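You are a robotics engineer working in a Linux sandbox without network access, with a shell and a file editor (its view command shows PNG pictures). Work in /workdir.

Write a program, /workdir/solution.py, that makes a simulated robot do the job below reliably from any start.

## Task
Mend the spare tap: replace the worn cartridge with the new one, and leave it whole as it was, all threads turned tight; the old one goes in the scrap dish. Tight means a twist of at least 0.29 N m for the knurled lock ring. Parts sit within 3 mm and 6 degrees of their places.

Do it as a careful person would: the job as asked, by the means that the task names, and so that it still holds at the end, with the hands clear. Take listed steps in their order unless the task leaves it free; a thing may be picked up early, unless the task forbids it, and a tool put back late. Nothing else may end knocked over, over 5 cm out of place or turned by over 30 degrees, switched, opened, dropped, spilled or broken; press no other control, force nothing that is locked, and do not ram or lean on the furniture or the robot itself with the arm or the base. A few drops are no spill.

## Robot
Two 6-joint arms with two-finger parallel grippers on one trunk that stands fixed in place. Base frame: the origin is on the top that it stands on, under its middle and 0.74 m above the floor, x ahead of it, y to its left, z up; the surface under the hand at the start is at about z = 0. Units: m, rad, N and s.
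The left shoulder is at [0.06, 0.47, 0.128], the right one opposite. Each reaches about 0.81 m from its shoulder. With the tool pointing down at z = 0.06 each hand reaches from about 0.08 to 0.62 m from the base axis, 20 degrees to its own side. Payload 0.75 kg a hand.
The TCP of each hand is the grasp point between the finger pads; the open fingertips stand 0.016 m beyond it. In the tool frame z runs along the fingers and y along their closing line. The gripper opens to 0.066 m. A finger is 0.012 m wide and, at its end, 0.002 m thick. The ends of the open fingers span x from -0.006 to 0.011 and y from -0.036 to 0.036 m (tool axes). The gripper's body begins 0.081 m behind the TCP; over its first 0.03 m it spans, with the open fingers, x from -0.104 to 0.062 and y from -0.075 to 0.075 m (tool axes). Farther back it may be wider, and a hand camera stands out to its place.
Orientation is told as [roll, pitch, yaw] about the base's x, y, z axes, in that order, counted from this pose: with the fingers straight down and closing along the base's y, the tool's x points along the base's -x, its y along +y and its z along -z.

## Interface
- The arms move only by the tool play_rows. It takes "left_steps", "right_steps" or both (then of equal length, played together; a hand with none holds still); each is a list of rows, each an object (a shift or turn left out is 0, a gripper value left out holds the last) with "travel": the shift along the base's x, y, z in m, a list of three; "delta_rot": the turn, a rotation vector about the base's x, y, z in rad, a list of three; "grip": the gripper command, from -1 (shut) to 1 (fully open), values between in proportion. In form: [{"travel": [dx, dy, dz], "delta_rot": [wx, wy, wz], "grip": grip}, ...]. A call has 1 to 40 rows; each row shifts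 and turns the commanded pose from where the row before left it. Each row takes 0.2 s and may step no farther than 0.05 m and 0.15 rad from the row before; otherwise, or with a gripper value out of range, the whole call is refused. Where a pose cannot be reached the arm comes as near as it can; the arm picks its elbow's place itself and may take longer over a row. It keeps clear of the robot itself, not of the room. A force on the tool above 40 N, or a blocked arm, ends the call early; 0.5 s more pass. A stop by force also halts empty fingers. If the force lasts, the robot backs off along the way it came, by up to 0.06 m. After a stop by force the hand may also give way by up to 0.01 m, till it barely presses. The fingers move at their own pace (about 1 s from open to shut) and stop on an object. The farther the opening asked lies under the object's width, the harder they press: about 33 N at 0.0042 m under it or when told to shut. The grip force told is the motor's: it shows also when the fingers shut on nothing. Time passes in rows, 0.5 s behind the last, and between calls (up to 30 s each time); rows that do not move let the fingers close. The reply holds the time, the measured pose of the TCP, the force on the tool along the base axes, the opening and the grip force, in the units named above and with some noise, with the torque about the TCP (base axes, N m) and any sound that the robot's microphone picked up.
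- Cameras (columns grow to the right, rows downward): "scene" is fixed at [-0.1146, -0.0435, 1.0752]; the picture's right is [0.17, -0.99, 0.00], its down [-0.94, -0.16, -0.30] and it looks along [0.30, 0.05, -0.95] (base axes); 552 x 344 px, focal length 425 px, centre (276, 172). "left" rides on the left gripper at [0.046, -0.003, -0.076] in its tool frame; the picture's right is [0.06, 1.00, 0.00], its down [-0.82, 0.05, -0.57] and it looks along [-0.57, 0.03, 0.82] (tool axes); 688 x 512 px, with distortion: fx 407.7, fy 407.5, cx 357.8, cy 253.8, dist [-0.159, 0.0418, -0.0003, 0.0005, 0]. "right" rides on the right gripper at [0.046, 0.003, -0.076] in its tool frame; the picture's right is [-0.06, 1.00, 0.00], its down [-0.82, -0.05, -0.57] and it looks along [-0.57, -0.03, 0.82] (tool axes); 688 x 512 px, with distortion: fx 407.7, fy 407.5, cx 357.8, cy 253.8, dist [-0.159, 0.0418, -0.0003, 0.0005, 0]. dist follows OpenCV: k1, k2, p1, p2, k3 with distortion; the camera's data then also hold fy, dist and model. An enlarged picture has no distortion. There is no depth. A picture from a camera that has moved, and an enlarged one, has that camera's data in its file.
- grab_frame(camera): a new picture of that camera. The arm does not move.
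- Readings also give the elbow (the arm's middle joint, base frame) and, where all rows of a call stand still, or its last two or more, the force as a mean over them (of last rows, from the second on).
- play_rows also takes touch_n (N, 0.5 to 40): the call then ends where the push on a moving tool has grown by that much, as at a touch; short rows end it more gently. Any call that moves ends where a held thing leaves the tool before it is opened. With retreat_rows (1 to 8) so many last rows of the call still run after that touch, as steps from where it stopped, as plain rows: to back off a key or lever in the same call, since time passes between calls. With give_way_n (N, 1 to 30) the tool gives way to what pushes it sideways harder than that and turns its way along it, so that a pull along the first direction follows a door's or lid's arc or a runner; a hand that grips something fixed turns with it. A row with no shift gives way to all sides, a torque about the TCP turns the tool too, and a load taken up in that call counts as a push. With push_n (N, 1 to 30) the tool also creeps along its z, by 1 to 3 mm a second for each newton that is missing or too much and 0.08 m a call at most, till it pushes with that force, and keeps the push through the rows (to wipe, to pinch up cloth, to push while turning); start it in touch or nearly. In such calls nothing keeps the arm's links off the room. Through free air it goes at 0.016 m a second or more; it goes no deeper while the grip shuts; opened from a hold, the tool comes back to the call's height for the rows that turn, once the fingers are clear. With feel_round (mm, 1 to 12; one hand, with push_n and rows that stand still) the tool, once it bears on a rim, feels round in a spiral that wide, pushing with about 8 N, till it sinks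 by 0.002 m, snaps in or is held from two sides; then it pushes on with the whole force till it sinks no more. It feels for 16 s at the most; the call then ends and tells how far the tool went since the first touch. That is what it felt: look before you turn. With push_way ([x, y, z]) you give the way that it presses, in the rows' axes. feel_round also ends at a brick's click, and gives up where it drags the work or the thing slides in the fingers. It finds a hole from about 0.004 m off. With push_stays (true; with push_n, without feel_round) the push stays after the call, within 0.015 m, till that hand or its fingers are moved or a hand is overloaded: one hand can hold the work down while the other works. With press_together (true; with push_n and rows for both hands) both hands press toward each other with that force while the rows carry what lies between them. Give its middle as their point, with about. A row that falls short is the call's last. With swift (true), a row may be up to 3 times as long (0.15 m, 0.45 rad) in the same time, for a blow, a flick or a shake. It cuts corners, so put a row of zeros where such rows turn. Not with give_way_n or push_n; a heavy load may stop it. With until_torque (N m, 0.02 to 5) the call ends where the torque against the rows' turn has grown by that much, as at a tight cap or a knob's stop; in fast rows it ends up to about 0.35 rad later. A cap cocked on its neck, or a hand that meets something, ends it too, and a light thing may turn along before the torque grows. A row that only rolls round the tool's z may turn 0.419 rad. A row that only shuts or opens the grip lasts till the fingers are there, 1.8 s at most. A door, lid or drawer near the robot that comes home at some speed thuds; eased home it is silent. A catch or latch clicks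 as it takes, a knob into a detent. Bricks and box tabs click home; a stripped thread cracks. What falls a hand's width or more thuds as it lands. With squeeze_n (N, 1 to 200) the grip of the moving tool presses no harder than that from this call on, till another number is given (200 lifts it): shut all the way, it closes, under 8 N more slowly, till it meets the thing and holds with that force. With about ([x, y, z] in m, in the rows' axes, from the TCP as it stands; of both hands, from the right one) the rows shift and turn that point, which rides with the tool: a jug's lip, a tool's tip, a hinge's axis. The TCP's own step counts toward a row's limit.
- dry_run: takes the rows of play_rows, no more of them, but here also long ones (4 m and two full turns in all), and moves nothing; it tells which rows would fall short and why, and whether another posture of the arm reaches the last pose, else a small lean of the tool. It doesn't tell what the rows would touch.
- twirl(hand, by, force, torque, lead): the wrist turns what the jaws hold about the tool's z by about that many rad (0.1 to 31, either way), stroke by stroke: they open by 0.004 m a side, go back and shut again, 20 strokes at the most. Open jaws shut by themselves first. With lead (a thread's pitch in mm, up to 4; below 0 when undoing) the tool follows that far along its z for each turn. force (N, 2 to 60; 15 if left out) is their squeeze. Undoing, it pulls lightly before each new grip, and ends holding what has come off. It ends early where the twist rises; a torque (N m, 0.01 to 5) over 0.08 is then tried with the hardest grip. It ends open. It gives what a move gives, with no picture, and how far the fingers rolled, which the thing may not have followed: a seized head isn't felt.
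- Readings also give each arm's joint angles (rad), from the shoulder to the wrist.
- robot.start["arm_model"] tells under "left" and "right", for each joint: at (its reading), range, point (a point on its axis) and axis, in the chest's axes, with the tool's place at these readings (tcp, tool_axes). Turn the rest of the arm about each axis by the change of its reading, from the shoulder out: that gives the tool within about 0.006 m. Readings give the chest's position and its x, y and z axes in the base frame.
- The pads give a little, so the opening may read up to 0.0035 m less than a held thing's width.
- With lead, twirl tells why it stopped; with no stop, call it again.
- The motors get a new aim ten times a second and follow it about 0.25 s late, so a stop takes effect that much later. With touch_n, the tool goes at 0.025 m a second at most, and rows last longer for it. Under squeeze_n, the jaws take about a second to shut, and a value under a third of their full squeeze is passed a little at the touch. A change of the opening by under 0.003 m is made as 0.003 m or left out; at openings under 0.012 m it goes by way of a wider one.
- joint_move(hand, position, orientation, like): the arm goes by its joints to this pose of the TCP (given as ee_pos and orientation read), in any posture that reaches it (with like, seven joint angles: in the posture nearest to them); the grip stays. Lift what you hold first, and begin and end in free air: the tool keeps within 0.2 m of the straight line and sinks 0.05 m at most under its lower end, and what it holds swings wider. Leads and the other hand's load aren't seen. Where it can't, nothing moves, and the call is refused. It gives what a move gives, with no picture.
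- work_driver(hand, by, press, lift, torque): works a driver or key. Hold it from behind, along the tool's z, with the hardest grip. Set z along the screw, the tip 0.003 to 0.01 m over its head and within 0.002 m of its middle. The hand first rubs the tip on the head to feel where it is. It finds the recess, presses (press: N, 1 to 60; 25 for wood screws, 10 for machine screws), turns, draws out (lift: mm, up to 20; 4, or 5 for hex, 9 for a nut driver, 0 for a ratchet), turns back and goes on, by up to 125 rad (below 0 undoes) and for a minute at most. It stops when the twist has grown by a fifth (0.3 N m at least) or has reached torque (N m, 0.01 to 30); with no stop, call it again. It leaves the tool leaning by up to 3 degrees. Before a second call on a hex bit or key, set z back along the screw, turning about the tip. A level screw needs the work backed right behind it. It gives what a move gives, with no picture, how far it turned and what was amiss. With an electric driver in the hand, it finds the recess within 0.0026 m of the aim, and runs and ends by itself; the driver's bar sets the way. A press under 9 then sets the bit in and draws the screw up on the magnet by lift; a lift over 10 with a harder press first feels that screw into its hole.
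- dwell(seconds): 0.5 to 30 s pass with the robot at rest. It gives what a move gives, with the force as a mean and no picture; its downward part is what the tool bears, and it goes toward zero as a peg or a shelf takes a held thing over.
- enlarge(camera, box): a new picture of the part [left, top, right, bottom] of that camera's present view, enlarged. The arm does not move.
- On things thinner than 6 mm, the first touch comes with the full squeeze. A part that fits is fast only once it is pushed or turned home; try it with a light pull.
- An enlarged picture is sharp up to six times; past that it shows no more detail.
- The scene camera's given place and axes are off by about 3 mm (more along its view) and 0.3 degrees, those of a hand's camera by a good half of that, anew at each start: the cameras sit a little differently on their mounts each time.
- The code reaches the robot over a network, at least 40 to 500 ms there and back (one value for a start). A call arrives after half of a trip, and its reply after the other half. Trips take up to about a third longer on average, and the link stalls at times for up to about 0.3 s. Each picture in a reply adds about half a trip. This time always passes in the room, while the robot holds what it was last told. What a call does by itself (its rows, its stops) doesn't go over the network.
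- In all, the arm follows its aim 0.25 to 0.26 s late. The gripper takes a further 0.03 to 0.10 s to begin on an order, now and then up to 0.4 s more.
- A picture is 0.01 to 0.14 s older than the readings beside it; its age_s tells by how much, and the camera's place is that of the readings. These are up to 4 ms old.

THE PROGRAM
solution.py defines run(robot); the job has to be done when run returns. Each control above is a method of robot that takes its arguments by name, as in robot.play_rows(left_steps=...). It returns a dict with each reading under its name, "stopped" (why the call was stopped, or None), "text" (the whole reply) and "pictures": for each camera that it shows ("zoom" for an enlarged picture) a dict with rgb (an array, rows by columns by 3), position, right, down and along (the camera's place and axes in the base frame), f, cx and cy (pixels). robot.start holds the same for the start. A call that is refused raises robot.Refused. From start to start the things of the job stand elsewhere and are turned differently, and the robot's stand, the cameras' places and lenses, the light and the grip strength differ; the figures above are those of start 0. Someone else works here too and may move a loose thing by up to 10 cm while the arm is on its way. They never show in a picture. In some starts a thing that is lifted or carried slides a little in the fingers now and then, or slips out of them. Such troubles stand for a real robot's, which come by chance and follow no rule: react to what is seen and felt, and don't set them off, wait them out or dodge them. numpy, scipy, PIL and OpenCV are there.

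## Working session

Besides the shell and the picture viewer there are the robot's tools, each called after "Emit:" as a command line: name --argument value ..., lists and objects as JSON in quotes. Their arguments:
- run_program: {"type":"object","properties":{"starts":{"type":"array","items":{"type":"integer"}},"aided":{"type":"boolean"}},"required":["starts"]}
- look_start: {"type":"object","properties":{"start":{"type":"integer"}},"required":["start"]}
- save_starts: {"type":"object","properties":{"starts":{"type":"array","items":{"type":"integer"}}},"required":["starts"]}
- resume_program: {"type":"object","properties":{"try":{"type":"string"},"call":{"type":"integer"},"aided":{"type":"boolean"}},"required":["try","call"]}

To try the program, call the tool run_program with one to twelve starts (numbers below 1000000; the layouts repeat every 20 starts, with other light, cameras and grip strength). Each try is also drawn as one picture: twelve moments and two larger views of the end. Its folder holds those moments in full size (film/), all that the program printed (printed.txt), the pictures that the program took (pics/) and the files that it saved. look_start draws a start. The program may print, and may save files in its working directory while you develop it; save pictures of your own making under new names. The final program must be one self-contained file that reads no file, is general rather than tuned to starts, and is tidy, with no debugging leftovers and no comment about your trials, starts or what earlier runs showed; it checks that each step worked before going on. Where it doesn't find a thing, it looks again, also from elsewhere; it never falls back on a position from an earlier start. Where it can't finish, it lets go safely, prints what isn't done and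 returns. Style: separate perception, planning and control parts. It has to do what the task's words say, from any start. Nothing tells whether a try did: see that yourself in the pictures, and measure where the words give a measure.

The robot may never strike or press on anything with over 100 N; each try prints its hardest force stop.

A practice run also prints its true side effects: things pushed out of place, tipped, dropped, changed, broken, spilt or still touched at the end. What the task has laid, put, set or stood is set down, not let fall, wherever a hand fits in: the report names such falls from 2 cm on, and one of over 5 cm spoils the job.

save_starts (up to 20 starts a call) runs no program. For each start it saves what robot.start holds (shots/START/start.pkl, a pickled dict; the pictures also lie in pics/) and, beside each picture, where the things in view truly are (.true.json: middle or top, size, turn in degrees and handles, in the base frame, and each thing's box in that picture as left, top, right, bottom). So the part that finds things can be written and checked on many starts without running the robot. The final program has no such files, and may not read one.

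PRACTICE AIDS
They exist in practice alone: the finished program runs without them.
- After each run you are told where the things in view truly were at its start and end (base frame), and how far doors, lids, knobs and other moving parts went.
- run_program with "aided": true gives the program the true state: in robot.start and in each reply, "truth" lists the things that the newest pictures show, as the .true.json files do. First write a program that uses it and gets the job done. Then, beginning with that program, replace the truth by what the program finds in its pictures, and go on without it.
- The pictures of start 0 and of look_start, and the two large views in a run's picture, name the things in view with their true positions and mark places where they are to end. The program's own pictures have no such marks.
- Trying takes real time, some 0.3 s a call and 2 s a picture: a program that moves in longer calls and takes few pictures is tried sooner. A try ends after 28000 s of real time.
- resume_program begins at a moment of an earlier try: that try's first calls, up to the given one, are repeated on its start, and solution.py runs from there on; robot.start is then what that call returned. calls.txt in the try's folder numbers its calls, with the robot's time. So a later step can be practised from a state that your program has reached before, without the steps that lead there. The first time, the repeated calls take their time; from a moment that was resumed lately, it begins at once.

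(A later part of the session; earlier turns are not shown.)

```bash
cd /workdir && wc -l src/*.py && cat src/35_plan.py
```

```text
   140 src/00_head.py
    79 src/10_model.py
   195 src/20_camera.py
   203 src/21_bench.py
   288 src/22_shape.py
    54 src/23_parts.py
    87 src/30_calib.py
   355 src/35_plan.py
   147 src/40_arm.py
   106 src/41_hand.py
   451 src/50_job.py
    14 src/90_run.py
  2119 total
# =============================================================================
# Planning
# =============================================================================

def across(height, width, step=15 * DEG, first=0.0):
    """Pinches across a part's axis: the pads' frame on the part, and what the gripper reads there."""
    return [(Pose(height * UP, spin @ turn(first * UP) @ FINGERS_DOWN), width) for spin in spins(2 * np.pi, step)]


@dataclass(frozen=True, eq=False)
class Part:
    """A thing of the job and how it is handled."""
    name: str
    shape: Shape
    seat: float = 0.0       # the height of its foot in the tap
    entry: float = 0.0      # the height of its foot at which it may first catch on the tap
    hold: float = 0.0       # how far over its foot the TCP takes it
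    width: float = 0.0      # what the gripper reads on it
    opening: float = 0.0    # with which the fingers come down over it
    facing: float = 0.0     # the tool's yaw against its own
    facet: float = 15 * DEG    # the turn from one such grip to the next
    squeeze: float = 200    # N; a hard grip on the thrust ring would pinch the cartridge too
    pinches: tuple = ()     # where else it can be taken when it has fallen

    def __repr__(self):
        return self.name


LEVER = Pose(mm(-38, 0, 20.2), turn((0, 9 * DEG, 0)) @ FINGERS_DOWN)
LEVER_PINCHES = [(LEVER @ Pose(np.zeros(3), turn((quarter * np.pi / 2, 0, 0))), width)
                 for quarter, width in enumerate(mm(19, 6, 19, 6))]
CARTRIDGE = dict(facing=np.pi / 2, facet=np.pi / 2, pinches=(*across(*mm(16, 33)), *across(*mm(46, 19))))

HANDLE = Part("handle", HANDLE_SHAPE, *mm(152, 170, 22, 43, 66), facing=-20 * DEG,
              pinches=(*across(*mm(7, 43)), *LEVER_PINCHES))
DOME = Part("cover dome", DOME_SHAPE, *mm(109, 139, 36, 56.2, 66), pinches=(*across(*mm(17, 56.2)),))
LIMIT = Part("heat limit ring", LIMIT_SHAPE, *mm(134, 150, 17.5, 30, 48))
LOCK = Part("lock ring", LOCK_SHAPE, *mm(113, 136, 20, 49.5, 66))
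WASHER = Part("thrust ring", WASHER_SHAPE, *mm(126, 150, 15.5, 36, 52), squeeze=12)
WORN = Part("worn cartridge", WORN_SHAPE, *mm(91, 126, 74.5, 9, 40), **CARTRIDGE)
NEW = Part("new cartridge", NEW_SHAPE, *mm(91, 126, 74.5, 9, 40), **CARTRIDGE)
DISH = Part("scrap dish", DISH_SHAPE)

# What covers the cartridge, from the top down, and where each part waits meanwhile.
RESTS = {HANDLE: mm(-15, 165, 9), DOME: mm(-35, 235, 9), LIMIT: mm(45, 215, 18),
         LOCK: mm(-45, 303, 9), WASHER: mm(45, 285, 18)}
SPARE_SPOTS = mm(*itertools.product(range(-80, 56, 27), range(150, 301, 25), [9]))
SNAPS = {DOME: mm(36, 40), HANDLE: mm(14, 23)}    # the opening with which the fingertips press them home, and where

DISH_FLOOR = 4 * MM
THREAD_PITCH, THREAD_LENGTH = 2 * MM, 6 * MM
STROKE_FROM, STROKE = -145 * DEG, 225 * DEG
SLOW_ROLL = 0.1    # rad a row
FREE, SEATED = 0.16, 0.23    # N m as read: a little and well over what the free thread takes
TIGHT = 0.42       # N m as read: 0.29, the wrist's own friction and a margin


def on_tap(place):
    return place.p[2] > 60 * MM and level_distance(place.p, 0) < 35 * MM


def on_peg(place):
    return level_distance(PEGS, place.p).min() < 8 * MM


def stands(place):
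    return place.tilt < 5 * DEG


def is_at(part, place, target, loose):
    """Whether a part stands at its target, or up to loose above it."""
    miss = place.p - target.p
    miss[2] -= np.clip(miss[2], 0, loose)
    turned = wrap(place.yaw - target.yaw, part.shape.period) if part.shape.period else 0.0
    return stands(place) and np.linalg.norm(miss) < 3.5 * MM and abs(turned) < 6 * DEG


def lookouts(hand):
    """Poses from which a hand's camera sees its side of the bench, from the board's end inward, and the rest."""
    spots = [(20, 325, 190), (0, 220, 210), (0, 110, 215), (-50, 170, 200), (-30, 270, 170), (110, 400, 170)]
    return [tool_pose(mm(x, hand.sign * y, z), hand.facing) for x, y, z in spots]


def box_points(ranges, step):
    ticks = [np.linspace(low, high, int((high - low) / step) + 2) for low, high in ranges]
    return np.stack(np.meshgrid(*ticks), -1).reshape(-1, 3)


def finger_cuts(depths):
    return np.stack([np.interp(depths, FINGER_CUTS[:, 0], column) for column in FINGER_CUTS.T[1:]], -1)


@functools.cache
def hand_points(opening):
    """Points that fill the hand in the tool's frame, with a margin round its body."""
    depths = np.linspace(FINGER_CUTS[0, 0], FINGER_REACH, 20)
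    finger = np.vstack([box_points((cut[:2], cut[2:] + opening / 2, (z, z)), 6 * MM)
                        for z, cut in zip(depths, finger_cuts(depths))])
    return np.vstack([finger, finger * [1, -1, 1], *(box_points(box + mm(-5, 5), 8 * MM) for box in HAND_BOXES)])


# The tool's axes for leans of up to 60 degrees, and how far each of them leans.
LEAN_ANGLES = np.array([lean for lean in lattice(60 * DEG, 5 * DEG) if np.linalg.norm(lean) < 61 * DEG])
LEANS = np.array([turn(lean) @ FINGERS_DOWN for lean in LEAN_ANGLES])
STAGE = 200    # the cost of each quarter turn that a part still needs; a degree of lean costs about 1
USUAL = 25     # the cost under which a grip is one of those that the job is done with


@functools.cache
def hand_levels(opening):
    """The height of the hand's lowest point over the TCP, for each of the leans."""
    return (hand_points(opening) @ LEANS[:, 2].T).min(0)


@dataclass(frozen=True, eq=False)
class Grip:
    """How a part is held: its pose in the tool's frame, the gripper's reading, and the opening that frees it."""
    part: Part
    hold: Pose
    width: float
    opening: float
    oddness: float = 0.0    # the cost of its being unlike the usual grip

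    def tool_for(self, place):
        return place @ self.hold.inverse()

    def fits(self):
        """Whether the pads are the first to meet the part."""
        x, y, z = self.hold.apply(self.part.shape.points).T
        low, high, inner, _ = finger_cuts(z).T
        between = (z < FINGER_REACH + 2 * MM) & (x > low - 2 * MM) & (x < high + 2 * MM)
        return z.min() > -60 * MM and (abs(y) - inner)[between].max() < self.width / 2 + 2.5 * MM

    def ways_down(self):
        """For each lean of the tool, the cost of leaving the part on level ground so, and its fall."""
        shape, ups = self.part.shape, LEANS[:, 2]
        falls = np.maximum((self.hold.apply(shape.corners) @ ups.T).min(0) - hand_levels(self.opening) - MM, 0)
        rests, misses = shape.nearest_rest(-ups @ self.hold.R)
        risks = misses / shape.leeways[rests]
        costs = (STAGE * np.round(1 + shape.downs[rests, 2]) + 40 * risks ** 2 + 3 * falls / MM
                 + 0.5 * np.linalg.norm(LEAN_ANGLES, axis=1) / DEG)
        return np.where((risks < 1) & (falls < 8 * MM), costs, 9 * STAGE), falls

    def good_ways_down(self, stages):
        """A few unlike ways down for each of the best stages: their cost, the part's axes and its fall."""
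        (costs, falls), chosen = self.ways_down(), []
        for i in np.argsort(costs)[:np.sum(costs // STAGE < min(costs.min() // STAGE + stages, 3))]:
            alike = [j for j in chosen if costs[j] // STAGE == costs[i] // STAGE]
            if len(alike) < 4 and all(np.linalg.norm(LEAN_ANGLES[i] - LEAN_ANGLES[j]) > 9 * DEG for j in alike):
                chosen.append(i)
        return [(costs[i], LEANS[i] @ self.hold.R, falls[i]) for i in chosen]

    def cost(self):
        return self.oddness + self.ways_down()[0].min() if self.fits() else np.inf


@functools.cache
def grips_of(part):
    """Every pinch of a part, with the fingers coming from all round, wide open or narrowly."""
    usual, grips = across(part.hold - PINCH, part.width, part.facet, part.facing), []
    for index, (pads, width) in enumerate((*usual, *part.pinches)):
        if index < len(usual):
            opening, oddness = part.opening, 0.15 * abs(wrap(pads.yaw - part.facing, part.shape.period or 1e-9)) / DEG
        else:
            opening, oddness = min(width + 22 * MM, FULL_OPENING), USUAL
        for pitch in range(0, 360, 10):
            tool = pads @ swing(pitch * DEG) @ upright(-PINCH * UP)
            grips.append(Grip(part, tool.inverse(), width, opening, oddness))
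            if opening > width + 18 * MM:
                grips.append(Grip(part, tool.inverse(), width, width + 13 * MM, oddness + 10))
    return grips


def settled(shape, pose):
    """The pose into which a part that is let go on the board tips."""
    rest = shape.downs[shape.nearest_rest(-pose.R[2:])[0][0]]
    if shape.period < 2 * np.pi:
        rest = turn(np.arctan2(-pose.R[2, 1], -pose.R[2, 0]) * UP) @ rest
    axes = Rotation.align_vectors([-UP], [pose.R @ rest])[0].as_matrix() @ pose.R
    return shape.on_ground(axes).shifted(np.r_[pose.apply(shape.middle)[:2], BOARD_TOP])


class Relief:
    """A map of how high things reach over the bench."""
    CELL, CORNER, SIZE = 2 * MM, mm(-400, -700), np.array([400, 700])

    def __init__(self, heights):
        self.heights = np.float32(heights)

    @classmethod
    @functools.cache
    def bare(cls):
        places = cls.CORNER + cls.CELL * np.moveaxis(np.indices(cls.SIZE), 0, -1)
        return cls(np.maximum(ground_under(places), surroundings(places)))

    def cells(self, points):
        return tuple(np.clip(np.round((points[:, :2] - self.CORNER) / self.CELL), 0, self.SIZE - 1).astype(int).T)

    def grown(self, margin):
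        return Relief(cv2.dilate(self.heights, np.ones(2 * [2 * round(margin / self.CELL) + 1])))

    def including(self, things, margin=CELL):
        """The map with the things (shape, pose) on it, each grown sideways by margin."""
        added = Relief(np.zeros(self.SIZE))
        for shape, pose in things:
            points = pose.apply(shape.points)
            np.maximum.at(added.heights, self.cells(points), np.float32(points[:, 2]))
        return Relief(np.maximum(self.heights, added.grown(margin).heights))

    def depth(self, points):
        """How far the points would have to rise to be clear."""
        return (self.heights[self.cells(points)] - points[:, 2]).max()


class Planner:
    """Chooses grips, places and ways that keep clear of all that is on the bench.

    A part that is lost may lie anywhere or be caught on the tap, so the ways then run higher.
    """
    CLEARANCE, LOWEST_WAY, GRAZE = 9 * MM, 49 * MM, 1.5 * MM
    NUDGE = 100 * MM    # how far someone may have moved a loose thing

    def __init__(self, fixtures, places, lost, mishaps):
        self.places, self.mishaps, self.verdicts = places, mishaps, {}
        self.fixed = Relief.bare().including(fixtures)
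        loose = [(part.shape, place) for part, place in places.items() if not on_tap(place)]
        loose += [(part.shape, upright((part.seat + 15 * MM) * UP)) for part in lost]
        heights = self.relief().grown(14 * MM).including(loose, self.NUDGE).heights
        self.airspace = Relief(np.maximum(heights, self.LOWEST_WAY * (2 if lost else 1)) + self.CLEARANCE)

    def relief(self, but=None):
        return self.fixed.including([(part.shape, place) for part, place in self.places.items() if part is not but])

    def lack(self, tool, grip=None):
        """How far a tool's pose lies under the free air, for the hand and what it may hold."""
        body = [hand_points(FULL_OPENING), hand_points(FULL_OPENING / 2), hand_points(0.0)]
        if grip:
            body.append(grip.hold.apply(grip.part.shape.points))
        return self.airspace.depth(tool.apply(np.vstack(body)))

    def above(self, tool, grip=None):
        return tool.shifted(max(self.lack(tool, grip), 0) * UP)

    def way_out(self, tool):
        """Poses from a tool's pose back along its fingers into the free air."""
        way = [tool]
        while (lack := self.lack(way[-1])) > 0.5 * MM:
            way.append(way[-1].shifted(-min(lack, 15 * MM) * tool.R[:, 2]))
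        return way

    def route(self, hand, goal):
        """Waypoints through the free air to goal."""
        start = hand.pose
        poses = [self.above(hand.between(start, goal, share), hand.grip) for share in np.linspace(0, 1, 25)]
        heights, corners = np.array([pose.p[2] for pose in poses]), [0]
        while (i := corners[-1]) < len(poses) - 1:
            corners.append(max(j for j in range(i + 1, len(poses))
                               if (np.linspace(heights[i], heights[j], j - i + 1) > heights[i:j + 1] - 2 * MM).all()))
        waypoints = [start]
        for pose in (poses[i] for i in corners):
            if min(pose.distance_to(end, 100 * MM) for end in (waypoints[-1], goal)) > 4 * MM:
                waypoints.append(pose)
        return waypoints[1:] + [goal]

    def allows(self, hand, grip, place, relief):
        """Whether the hand can take or leave a part at a place with a grip."""
        tool, body = grip.tool_for(place), hand_points(grip.opening)
        if relief.depth(tool.apply(body)) > self.GRAZE or not hand.can_be_at(tool):
            return False
        way = self.way_out(tool)
        return (all(relief.depth(pose.apply(body)) < self.GRAZE for pose in way)
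                and hand.reaches(*self.route(hand, way[-1]), tool, tool.raised_to(way[-1].p[2])))

    def awkwardness(self, hand, tool):
        """The cost of a tool's pose: for its lean, its yaw, and for things going wrong there again."""
        mishaps = sum(tool.distance_to(mishap, 70 * MM, 0.3) < 30 * MM for mishap in self.mishaps)
        lean, yaw = np.degrees([np.pi - tool.tilt, wrap(tool.yaw - hand.facing)])
        return 0.7 * lean + 0.1 * abs(yaw) + 60 * max(mishaps - 1, 0)

    def grips(self, hand, part, place, dearest=3 * STAGE):
        """The grips with which a part can be taken from a place, first those that bring it nearest to upright."""
        options, relief = [], self.relief(but=part)
        for grip in grips_of(part):
            down = grip.hold.R @ -place.R[2]
            if down[2] > np.cos(55 * DEG) and down @ GAZE > STEEP and grip.cost < dearest:
                options.append((grip.cost + self.awkwardness(hand, grip.tool_for(place)), grip))
        options.sort(key=lambda option: option[0])
        return (grip for cost, grip in options if cost < dearest and self.allows(hand, grip, place, relief))

    def leads_on(self, hand, grip):
        """Whether the hand has room to leave a part in the best way that a grip offers."""
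        key = hand, grip.width, *np.round(grip.hold.R[:, 2], 1)
        if key not in self.verdicts:
            self.verdicts[key] = grip.cost < USUAL or any(self.spare_poses(hand, grip, ORIGIN, stages=1))
        return self.verdicts[key]

    def best_grip(self, hand, part, place):
        """The grip to take a part with, or None."""
        possible = []
        for grip in itertools.islice(self.grips(hand, part, place), 12):
            if self.leads_on(hand, grip):
                return grip
            possible.append(grip)
        return next(iter(possible), None)

    def placing(self, hand, wanted):
        """The pose in which to leave what a hand holds: the wanted one if that can be, else a spare one."""
        grip, relief = hand.grip, self.relief()
        period = grip.part.shape.period
        first = 0.0 if period else hand.facing - grip.tool_for(wanted).yaw
        targets = [wanted.turned(first + angle) for angle in np.arange(0, 2 * np.pi - 1e-6, period or 15 * DEG)]
        loose = [(part.shape, place) for part, place in self.places.items() if not on_tap(place)]
        room = Relief.bare().including(loose, 6 * MM)
        for target in sorted(targets, key=lambda pose: self.awkwardness(hand, grip.tool_for(pose))):
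            if (grip.tool_for(target).tilt > 155 * DEG and room.depth(target.apply(grip.part.shape.points)) < self.GRAZE
                    and self.allows(hand, grip, target, relief)):
                return target
        targets = []
        for stage, target in itertools.islice(self.spare_poses(hand, grip, wanted, stages=3), 50):
            regrips = self.grips(hand, grip.part, settled(grip.part.shape, target), STAGE * stage or USUAL)
            if any(self.leads_on(hand, regrip) for regrip in itertools.islice(regrips, 12)):
                return target
            targets.append(target)
        if not targets:
            raise Failure(f"there is no room to set the {grip.part} down")
        return targets[0]

    def spare_options(self, hand, grip, near, stages):
        """Poses on the board for a part in a grip, the best first, with the quarter turns left and the hand's yaw."""
        shape, here, options = grip.part.shape, hand.pose, []
        waiting = [part for part in RESTS if part is not grip.part and on_tap(self.places.get(part, ORIGIN))]
        kept_free = Relief.bare().including([(part.shape, upright(RESTS[part])) for part in waiting], 15 * MM)
        for (cost, axes, fall), yaw in itertools.product(grip.good_ways_down(stages), range(0, 360, 30)):
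            pose = shape.on_ground(turn(yaw * DEG * UP) @ axes).shifted(fall * UP)
            tool = grip.tool_for(pose)
            effort = cost + 0.3 * self.awkwardness(hand, tool) + 3 * here.angle_to(tool)
            for spot in SPARE_SPOTS * [1, hand.sign, 1]:
                way = np.linalg.norm(spot - near.p) + 0.3 * np.linalg.norm(spot - here.p)
                in_the_way = kept_free.depth(pose.apply(shape.corners) + spot) > self.GRAZE
                options.append((effort + way / (10 * MM) + 20 * in_the_way, cost // STAGE, yaw, pose.shifted(spot)))
        return [option[1:] for option in sorted(options, key=lambda option: option[0])]

    def spare_poses(self, hand, grip, near, stages):
        """Those of the spare options for which there is room, a few for each yaw."""
        shape, relief, found = grip.part.shape, self.relief(but=grip.part), collections.Counter()
        room = relief.grown(10 * MM)
        for stage, yaw, target in self.spare_options(hand, grip, near, stages):
            if (found[stage, yaw] < 3 and room.depth(target.apply(shape.points)) < self.GRAZE
                    and room.depth(settled(shape, target).apply(shape.points)) < self.GRAZE
                    and self.allows(hand, grip, target, relief)):
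                found[stage, yaw] += 1
                yield stage, target
```

```bash
cd /workdir && ls runs/043_start411 && tail -80 runs/043_start411/notes.txt
```

```text
calls.txt
cases.pkl
cp_0.pkl
cp_1.pkl
cp_2.pkl
cp_3.pkl
cp_4.pkl
cp_5.pkl
cp_6.pkl
cp_7.pkl
film
film.png
log.pkl
notes.txt
pics
printed.txt
solution.py
start.pkl
  ODDplacing 183 [  28 -276   84] yaw 90 pitch 0 roll 0 tilt 0 0.2s
  look 185 r at [  28 -276  166] 29 0.71 inn [-0.2  0.  -0. ] st [ 0.3  0.7 -0. ]
    Wnear scrap dish 1.00 75 [ -53.3 -276.7   12.4] err [ 1.7 -1.7  2.9] 0.1
    held worn cartridge 0.84 54 [  27.6 -275.    91.8] err [-0.4  0.   1.3] -0.4 slide [-0.2  0.4 -0.8 -0.4 -0.2  0.3]
  ODDplacing 185 [  28 -276   83] yaw 90 pitch 0 roll -0 tilt 0 0.2s
    lower True calls 186-189 miss [-0.1  0.1  1.4  0.   0.1 -0.2] F [0. 0. 8.]
  look 191 r at [  28 -275  108] 71 0.86 inn [ 0.4 -0.  -0.2] st [0.2 0.7 0. ]
    Wnear new cartridge 0.62 100 [  45.4 -182.3    7.7] err [ 0.4  2.7 -1.8] 0.0
    near worn cartridge 0.89 100 [  28.  -274.7    9.2] err [-0.   0.3 -0.3] 0.1
  pick 191 r worn cartridge w9 cost 0 [  28 -275   84] yaw 90 pitch -0 roll -0
  ODDplacing 194 [  28 -275   84] yaw 90 pitch 0 roll 0 tilt 0 0.2s
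  look 196 r at [  27 -275  167] 29 0.71 inn [-0.3 -0.   0.1] st [0.2 0.8 0. ]
    Wnear scrap dish 0.84 74 [ -53.4 -278.8   12.4] err [ 1.6 -3.8  2.9] 0.0
    held worn cartridge 0.83 57 [  27.1 -275.2   92. ] err [0.1 0.8 1.5] -0.4 slide [-0.1  0.3 -0.4 -0.2 -0.2  0.4]
  ODDplacing 196 [  28 -275   84] yaw 90 pitch 0 roll 0 tilt 0 0.2s
    lower True calls 197-200 miss [-0.   0.8  1.4 -0.1 -0.1  0.1] F [2. 2. 9.]
  look 202 r at [  28 -274  109] 75 0.86 inn [-0.   0.   0.1] st [0.4 0.8 0. ]
    Wnear new cartridge 0.67 99 [  45.4 -182.3    7.7] err [ 0.4  2.7 -1.8] 1.7
    near worn cartridge 0.81 100 [  28.1 -274.1    9.1] err [ 0.1 -0.1 -0.4] 0.1
  pick 202 r worn cartridge w9 cost 0 [  28 -274   84] yaw 90 pitch -0 roll -0
  ODDplacing 205 [  28 -275   84] yaw 90 pitch 0 roll 0 tilt 0 0.2s
  look 207 r at [  28 -275  166] 29 0.71 inn [0.2 0.  0.1] st [0.3 0.8 0. ]
    Wnear scrap dish 0.99 75 [ -53.4 -276.5   12.5] err [ 1.6 -1.5  3. ] 0.0
    held worn cartridge 0.84 59 [  27.9 -275.    91.9] err [-0.1  0.   1.4] -0.6 slide [-0.1 -0.1 -0.7  0.1 -0.2  0.4]
  ODDplacing 207 [  28 -275   83] yaw 90 pitch 0 roll 0 tilt 0 0.2s
    lower True calls 208-211 miss [ 0.3  0.1  1.3 -0.  -0.1 -0. ] F [3. 1. 8.]
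  look 213 r at [  29 -274  109] 73 0.86 inn [-0.2  0.   0. ] st [ 0.3  0.7 -0. ]
    Wnear new cartridge 0.64 100 [  45.4 -182.5    7.7] err [ 0.4  2.5 -1.8] -0.4
    near worn cartridge 0.87 100 [  28.5 -274.7    9.3] err [-0.5  0.3 -0.2] -0.2
  pick 213 r worn cartridge w9 cost 0 [  28 -275   84] yaw 90 pitch -0 roll -0
  ODDplacing 216 [  28 -275   85] yaw 90 pitch 0 roll 0 tilt 0 0.2s
  look 218 r at [  28 -275  166] 29 0.71 inn [ 0.  -0.1 -0.1] st [ 0.3  0.8 -0. ]
    Wnear scrap dish 1.00 75 [ -53.3 -276.6   12.4] err [ 1.7 -1.6  2.9] 0.2
    held worn cartridge 0.83 56 [  27.3 -275.1   91.6] err [-0.7 -0.1  1.1] -0.2 slide [-0.1  0.7 -0.8 -0.5 -0.2  0.2]
  ODDplacing 218 [  28 -275   84] yaw 90 pitch 0 roll -0 tilt 0 0.2s
    lower True calls 219-222 miss [ 0.4  0.3  1.2  0.1 -0.1 -0. ] F [-3. -4.  4.]
  look 224 r at [  29 -275  109] 72 0.86 inn [-0.   0.1  0. ] st [ 0.3  0.8 -0. ]
    Wnear new cartridge 0.69 100 [  45.4 -182.2    7.7] err [ 0.4  2.8 -1.8] 1.2
    near worn cartridge 0.88 100 [  28.1 -274.5    9.3] err [ 0.1  0.5 -0.2] -0.2
  pick 224 r worn cartridge w9 cost 0 [  28 -274   84] yaw 90 pitch -0 roll -0
  ODDplacing 227 [  28 -275   84] yaw 90 pitch 0 roll 0 tilt 0 0.2s
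  look 229 r at [  28 -274  166] 29 0.71 inn [ 0.  -0.  -0.1] st [ 0.3  0.8 -0. ]
    Wnear scrap dish 1.00 75 [ -53.3 -276.6   12.4] err [ 1.7 -1.6  2.9] 0.1
    held worn cartridge 0.85 56 [  27.5 -274.6   91.5] err [-0.5  0.4  1. ] 0.1 slide [-0.2  0.6 -0.8 -0.4 -0.2  0.1]
  ODDplacing 229 [  28 -275   84] yaw 90 pitch 0 roll -0 tilt 0 0.2s
    lower True calls 230-233 miss [ 0.3  0.2  1.2  0.   0.1 -0.1] F [1. 1. 4.]
  look 235 r at [  28 -274  109] 72 0.84 inn [0.  0.1 0. ] st [ 0.3  0.7 -0. ]
    Wnear new cartridge 0.67 100 [  45.4 -182.4    7.7] err [ 0.4  2.6 -1.8] 0.4
    near worn cartridge 0.89 100 [  28.2 -274.6    9.3] err [ 0.2  0.4 -0.2] 0.4
  pick 235 r worn cartridge w9 cost 0 [  28 -275   84] yaw 90 pitch -0 roll -0
  ODDplacing 238 [  28 -274   84] yaw 90 pitch 0 roll 0 tilt 0 0.2s
  look 240 r at [  28 -274  166] 29 0.71 inn [0.1 0.1 0. ] st [ 0.3  0.6 -0. ]
    Wnear scrap dish 1.00 75 [ -53.4 -276.7   12.4] err [ 1.6 -1.7  2.9] 0.1
    held worn cartridge 0.85 58 [  27.4 -274.7   91.9] err [-0.6  0.3  1.4] -1.0 slide [-0.3  0.5 -0.8 -0.5 -0.3  0.8]
  ODDplacing 240 [  28 -274   83] yaw 90 pitch 0 roll -0 tilt 0 0.2s
    lower True calls 241-244 miss [ 0.1  0.2  1.5 -0.1 -0.1 -0.1] F [3. 2. 3.]
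  look 246 r at [  28 -274  109] 72 0.84 inn [ 0.1 -0.  -0. ] st [ 0.3  0.6 -0. ]
    Wnear new cartridge 0.63 100 [  45.4 -182.4    7.7] err [ 0.4  2.6 -1.8] 0.7
    near worn cartridge 0.88 100 [  27.8 -275.     9.2] err [-0.2 -0.  -0.3] 0.2
  pick 246 r worn cartridge w9 cost 0 [  28 -275   84] yaw 90 pitch -0 roll -0
  ODDplacing 249 [  28 -274   85] yaw 90 pitch 0 roll 0 tilt 0 0.3s
  look 251 r at [  28 -275  167] 29 0.71 inn [-0.  -0.1 -0.1] st [ 0.3  0.7 -0. ]
    Wnear scrap dish 1.00 75 [ -53.4 -276.6   12.4] err [ 1.6 -1.6  2.9] 0.1
    held worn cartridge 0.84 59 [  28.1 -274.9   91.9] err [0.1 0.1 1.4] -0.9 slide [-0.2  0.2 -0.7 -0.  -0.2  1.1]
  ODDplacing 251 [  28 -274   85] yaw 90 pitch 0 roll 0 tilt 0 0.2s
    lower True calls 252-255 miss [-0.4  0.1  1.2 -0.   0.1 -0. ] F [0. 0. 6.]
Traceback (most recent call last):
  File "solution.py", line 2239, in run
    try: main(SPY)
         ~~~~^^^^^
  File "solution.py", line 2243, in main
    link=Link(robot); job=Job(link,*find_hands(link)); do_steps(job)
                                                       ~~~~~~~~^^^^^
  File "solution.py", line 2224, in do_steps
    print(f'== {i} {name} (call {SPY.n}, t {SPY.t:.0f})'); job.do(*step)
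                                                           ~~~~~~^^^^^^^
  File "solution.py", line 2084, in do
    raise Failure("it went wrong again and again")
<run_path>.Failure: it went wrong again and again
```

```bash
cd /workdir && cat src/40_arm.py src/41_hand.py
```

```text
# =============================================================================
# Control: arms and hands
# =============================================================================

class Link:
    """The calls to the robot, its latest readings and the sounds that it has heard."""

    def __init__(self, robot):
        self.robot = robot
        self.state = dict(robot.start)
        self.sounds = ""
        self.side = None    # of the arm that moved last

    def call(self, name, **arguments):
        try:
            reply = getattr(self.robot, name)(**arguments)
        except self.robot.Refused as refusal:
            raise Setback(f"the robot refuses: {refusal}") from refusal
        self.state.update(reply)
        self.sounds += f" {reply.get('heard') or ''}"
        return reply

    def picture(self, camera):
        return Picture(self.call("grab_frame", camera=camera)["pictures"][camera])


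class Arm:
    """Moves one arm along paths of joint readings, making up for sag and friction joint by joint."""

    def __init__(self, link, side):
        self.link, self.side = link, side
        self.chain = Chain(link.state, side)
        self.aim = self.pose
        self.bias = np.zeros(6)
        self.stopped = self.adrift = False

    def reading(self, name):
        return self.link.state[f"{self.side}_{name}"]

    @property
    def pose(self):
        axes = Rotation.from_euler("xyz", self.reading("orientation")).as_matrix() @ FINGERS_DOWN
        return Pose(np.array(self.reading("ee_pos")), axes)

    @property
    def q(self):
        """The joint angles, sharpened by the finer reading of the tool's place."""
        q = np.array(self.reading("joint angles"))[JOINTS]
        pose, jacobian = self.chain.forward(q)
        weights = np.array([5.0, 5.0, 5.0, 1.0, 1.0, 1.0])
        system = np.vstack([jacobian * weights[:, None], np.eye(6)])
        return q + np.linalg.lstsq(system, np.r_[pose.twist_to(self.pose) * weights, np.zeros(6)], rcond=None)[0]

    @property
    def opening(self):
        return self.reading("gripper_width")

    @property
    def twist(self):
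        """The torque on the tool about the upright, counter-clockwise from above."""
        return self.reading("ft_torque")[2]

    def is_easy(self, q):
        """Whether the elbow keeps off the room's wall, and the wrist is not so straight that it would whirl."""
        return (self.side == "right" or -levers(q)[0] * np.sin(q[0]) < ELBOW_ROOM) and q[4] > 12 * DEG

    def lead(self, q, way):
        """How far the aim must lie beyond q for joints that move in the given ways (-1 to 1)."""
        upper, fore = levers(q)
        sag = np.array([0, -0.062 * upper - 0.045 * fore, -0.028 * fore, 0, 0, 0])
        friction = np.array([0.002, 0.005 + 0.03 * (upper + fore), 0.0075, 0.003, 0.0043, 0.002])
        return sag + friction * way + self.bias

    def rows_through(self, aims):
        """The rows that send the motors through the given joint aims."""
        rows = []
        for q in aims:
            pose = self.chain.forward(np.r_[min(q[0], SWING_LIMIT), q[1:]])[0]
            twist = self.aim.twist_to(pose)
            stride = 0.049 if q[0] < SWING_LIMIT - 0.007 else 0.013
            parts = int(max(np.linalg.norm(twist[:3]) / stride, np.linalg.norm(twist[3:]) / 0.149)) + 1
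            rows += parts * [{"travel": list(twist[:3] / parts), "delta_rot": list(twist[3:] / parts)}]
            self.aim = pose
        return rows

    def grip_rows(self, opening):
        """The rows that take all strain off the arm and then work the fingers."""
        if opening is None or abs(opening - self.opening) < 2 * MM:
            return []
        q = self.q
        return self.rows_through([q + self.lead(q, 0)]) + [{"grip": 2 * opening / FULL_OPENING - 1}]

    def play(self, rows, **options):
        self.link.side = self.side
        for first in range(0, len(rows), 40):
            reply = self.link.call("play_rows", **{f"{self.side}_steps": rows[first:first + 40]}, **options)
            self.stopped = bool(reply["stopped"]) or "out of reach" in reply["text"]
            if self.stopped:
                self.aim, self.adrift = self.chain.forward(self.q + self.lead(self.q, 0))[0], True
                break

    def jump(self, pose):
        """Goes by the joints through free air to a pose of the robot's frame."""
        angles = Rotation.from_matrix(pose.R @ FINGERS_DOWN).as_euler("xyz")
        self.link.call("joint_move", hand=self.side, position=list(pose.p), orientation=list(angles),
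                       like=self.reading("joint angles"))
        self.aim, self.adrift = pose, False

    def regain_aim(self):
        """After a stop the commanded pose is known only roughly; in free air this sets it anew."""
        if self.adrift:
            q = self.q + self.lead(self.q, 0)
            with contextlib.suppress(Setback):
                self.jump(self.chain.forward(np.r_[min(q[0], SWING_LIMIT), q[1:]])[0])

    def shut(self, squeeze):
        self.play(self.grip_rows(0.0), squeeze_n=squeeze)

    def follow(self, path, opening=None, free=True, push=None, **options):
        """Sets the opening and goes along a path. In free air it learns its bias; push is a force to end with."""
        previous, way, aims = self.q, np.zeros(6), []
        for q in path:
            change = q - previous
            way = np.clip(way * (way * change > 0) + change / 0.002, -1, 1)
            if not aims:
                aims.append(previous + self.lead(previous, way))
            aims.append(q + self.lead(q, way))
            previous = q
        if push is None:
            aims += [aims[-1], previous + self.lead(previous, 0)]
        else:
            torques = self.chain.forward(previous)[1][:3].T @ push
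            pressing = previous + self.lead(previous, np.clip(torques / 0.5, -1, 1)) + torques / STIFFNESS
            aims += list(np.linspace(aims[-1], pressing, int(np.linalg.norm(push) / 4) + 2)[1:]) + [pressing]
        self.play(self.grip_rows(opening) + self.rows_through(aims), **options)
        if free and not self.adrift:
            miss = previous - self.q
            self.bias += np.where(abs(miss) > 0.008, 0.8, 0.4) * miss * abs(way)

    def roll(self, angle, step=0.4, opening=None, **options):
        """Sets the opening and turns the wrist alone, counter-clockwise from above."""
        rows = self.grip_rows(opening)
        count, axis = int(abs(angle) / step) + 1, -self.aim.R[:, 2]
        self.aim = self.aim.moved(np.r_[np.zeros(3), axis * angle])
        self.play(rows + count * [{"delta_rot": list(axis * angle / count)}], **options)


def eased(length, speed, last):
    """The shares of a way at which rows end, so that they shrink from speed to last."""
    shares, done = [], 0.0
    while done < length or not shares:
        done = min(length, done + min(speed, max(0.55 * (length - done), last)))
        shares.append(done / length if length else 1.0)
    return shares


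class Hand:
    """An arm with its camera, worked in true poses of the bench frame."""

    def __init__(self, arm, bench):
        self.arm = arm
        self.calibration = Calibration(arm.chain, bench)
        self.sign = 1 if arm.side == "left" else -1
        self.facing = -self.sign * np.pi / 2    # the yaw at which its camera looks at the tap
        self.mount = None
        self.fitted = False
        self.grip = None    # on the part that it carries

    @property
    def pose(self):
        return self.calibration.true_pose(self.arm.q)

    def unwound(self, pose):
        """A pose's yaw, counted from the middle of the wrist's range."""
        return wrap(pose.yaw + self.sign * 65 * DEG)

    def between(self, start, goal, share):
        turning = self.unwound(goal) - self.unwound(start)
        return start.moved(start.twist_to(goal.turned(-turning)) * share).turned(turning * share)

    def path(self, goals, speed):
        """Joint readings along straight lines through the goals, slowing at each; None if out of reach."""
        start, q, path = self.pose, self.arm.q, []
        for goal in goals:
            turning = self.unwound(goal) - self.unwound(start)
            turning = abs(turning) + start.angle_to(goal.turned(-turning))
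            length = max(np.linalg.norm(goal.p - start.p), turning * max(speed / 0.14, 0.08))
            for share in eased(length, speed, 1.2 * MM if goal is goals[-1] else 8 * MM):
                q = self.calibration.joints_for(self.between(start, goal, share), q)
                if q is None:
                    return None
                path.append(q)
            start = goal
        return path

    def can_be_at(self, pose):
        """Whether a pose is within reach at all; a quick check."""
        q = self.arm.q
        for share in (0.5, 1.0):
            q = None if q is None else self.calibration.joints_for(self.between(self.pose, pose, share), q)
        return q is not None and self.arm.is_easy(q) and self.calibration.true_pose(q).angle_to(pose) < 6 * DEG

    def reaches(self, *goals):
        """Whether the way through the goals can be gone in easy postures."""
        path = self.path(goals, 0.1)
        return path is not None and all(map(self.arm.is_easy, path[len(path) // 8:]))

    def move(self, *goals, speed=35 * MM, **options):
        """Goes through the goals at speed, which is the way of one row."""
        path = self.path(goals, speed)
        if path is None:
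            raise Setback(f"the {self.arm.side} arm cannot reach a pose")
        self.arm.follow(path, **options)
        if self.arm.stopped:
            raise Setback(f"the {self.arm.side} hand was stopped on its way")

    def settle(self, goal, within=1.2 * MM):
        """Goes to goal through free air and corrects till the tool is there."""
        for _ in range(3):
            error = self.pose.twist_to(goal)
            if np.linalg.norm(error[:3] * [1, 1, 0.6]) < within and np.linalg.norm(error[3:]) < 1.5 * DEG:
                return
            self.move(goal, speed=10 * MM)

    def lower(self, goal, wriggles):
        """Goes straight down to goal in short steps, wriggling past what catches; gives the way that is left."""
        give = (self.arm.chain.forward(self.arm.q)[1][2] ** 2 / STIFFNESS).sum()
        step, wriggles = np.clip(12 * give, 5 * MM, 10 * MM), list(wriggles)
        while True:
            height = self.pose.p[2]
            aim = goal.raised_to(max(goal.p[2], height - step))
            self.move(aim, speed=4 * MM, free=False)
            left, stalled = self.pose.p[2] - goal.p[2], self.pose.p[2] > height - 1.5 * MM
            if (aim.p[2] <= goal.p[2] and left < 3 * MM) or (stalled and not wriggles):
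                return left
            if stalled:
                aim, size = goal.raised_to(self.pose.p[2] - 3 * MM), wriggles.pop(0)
                shifts = Edges.circle(size, 0, 8).points
                self.move(*(aim.shifted(shift).turned(shift[0] / (30 * MM)) for shift in shifts), aim, free=False)

    def look(self, things):
        """Takes a picture, brings the calibration up to date, and gives the picture at its true pose."""
        picture = self.arm.link.picture(self.arm.side)
        mount = self.arm.pose.inverse() @ picture.pose
        if self.mount is None and self.arm.opening > FULL_OPENING - 2 * MM:
            self.mount = fit_mount(picture.at(mount), self.arm.opening)
        mount = self.mount or mount
        picture.mask = finger_mask(picture.at(mount), self.arm.opening)
        steep = -self.pose.R[2] @ GAZE > STEEP - 0.05
        self.fitted = steep and self.calibration.update(picture, self.arm.q, mount, things)
        return picture.at(self.pose @ mount)
```

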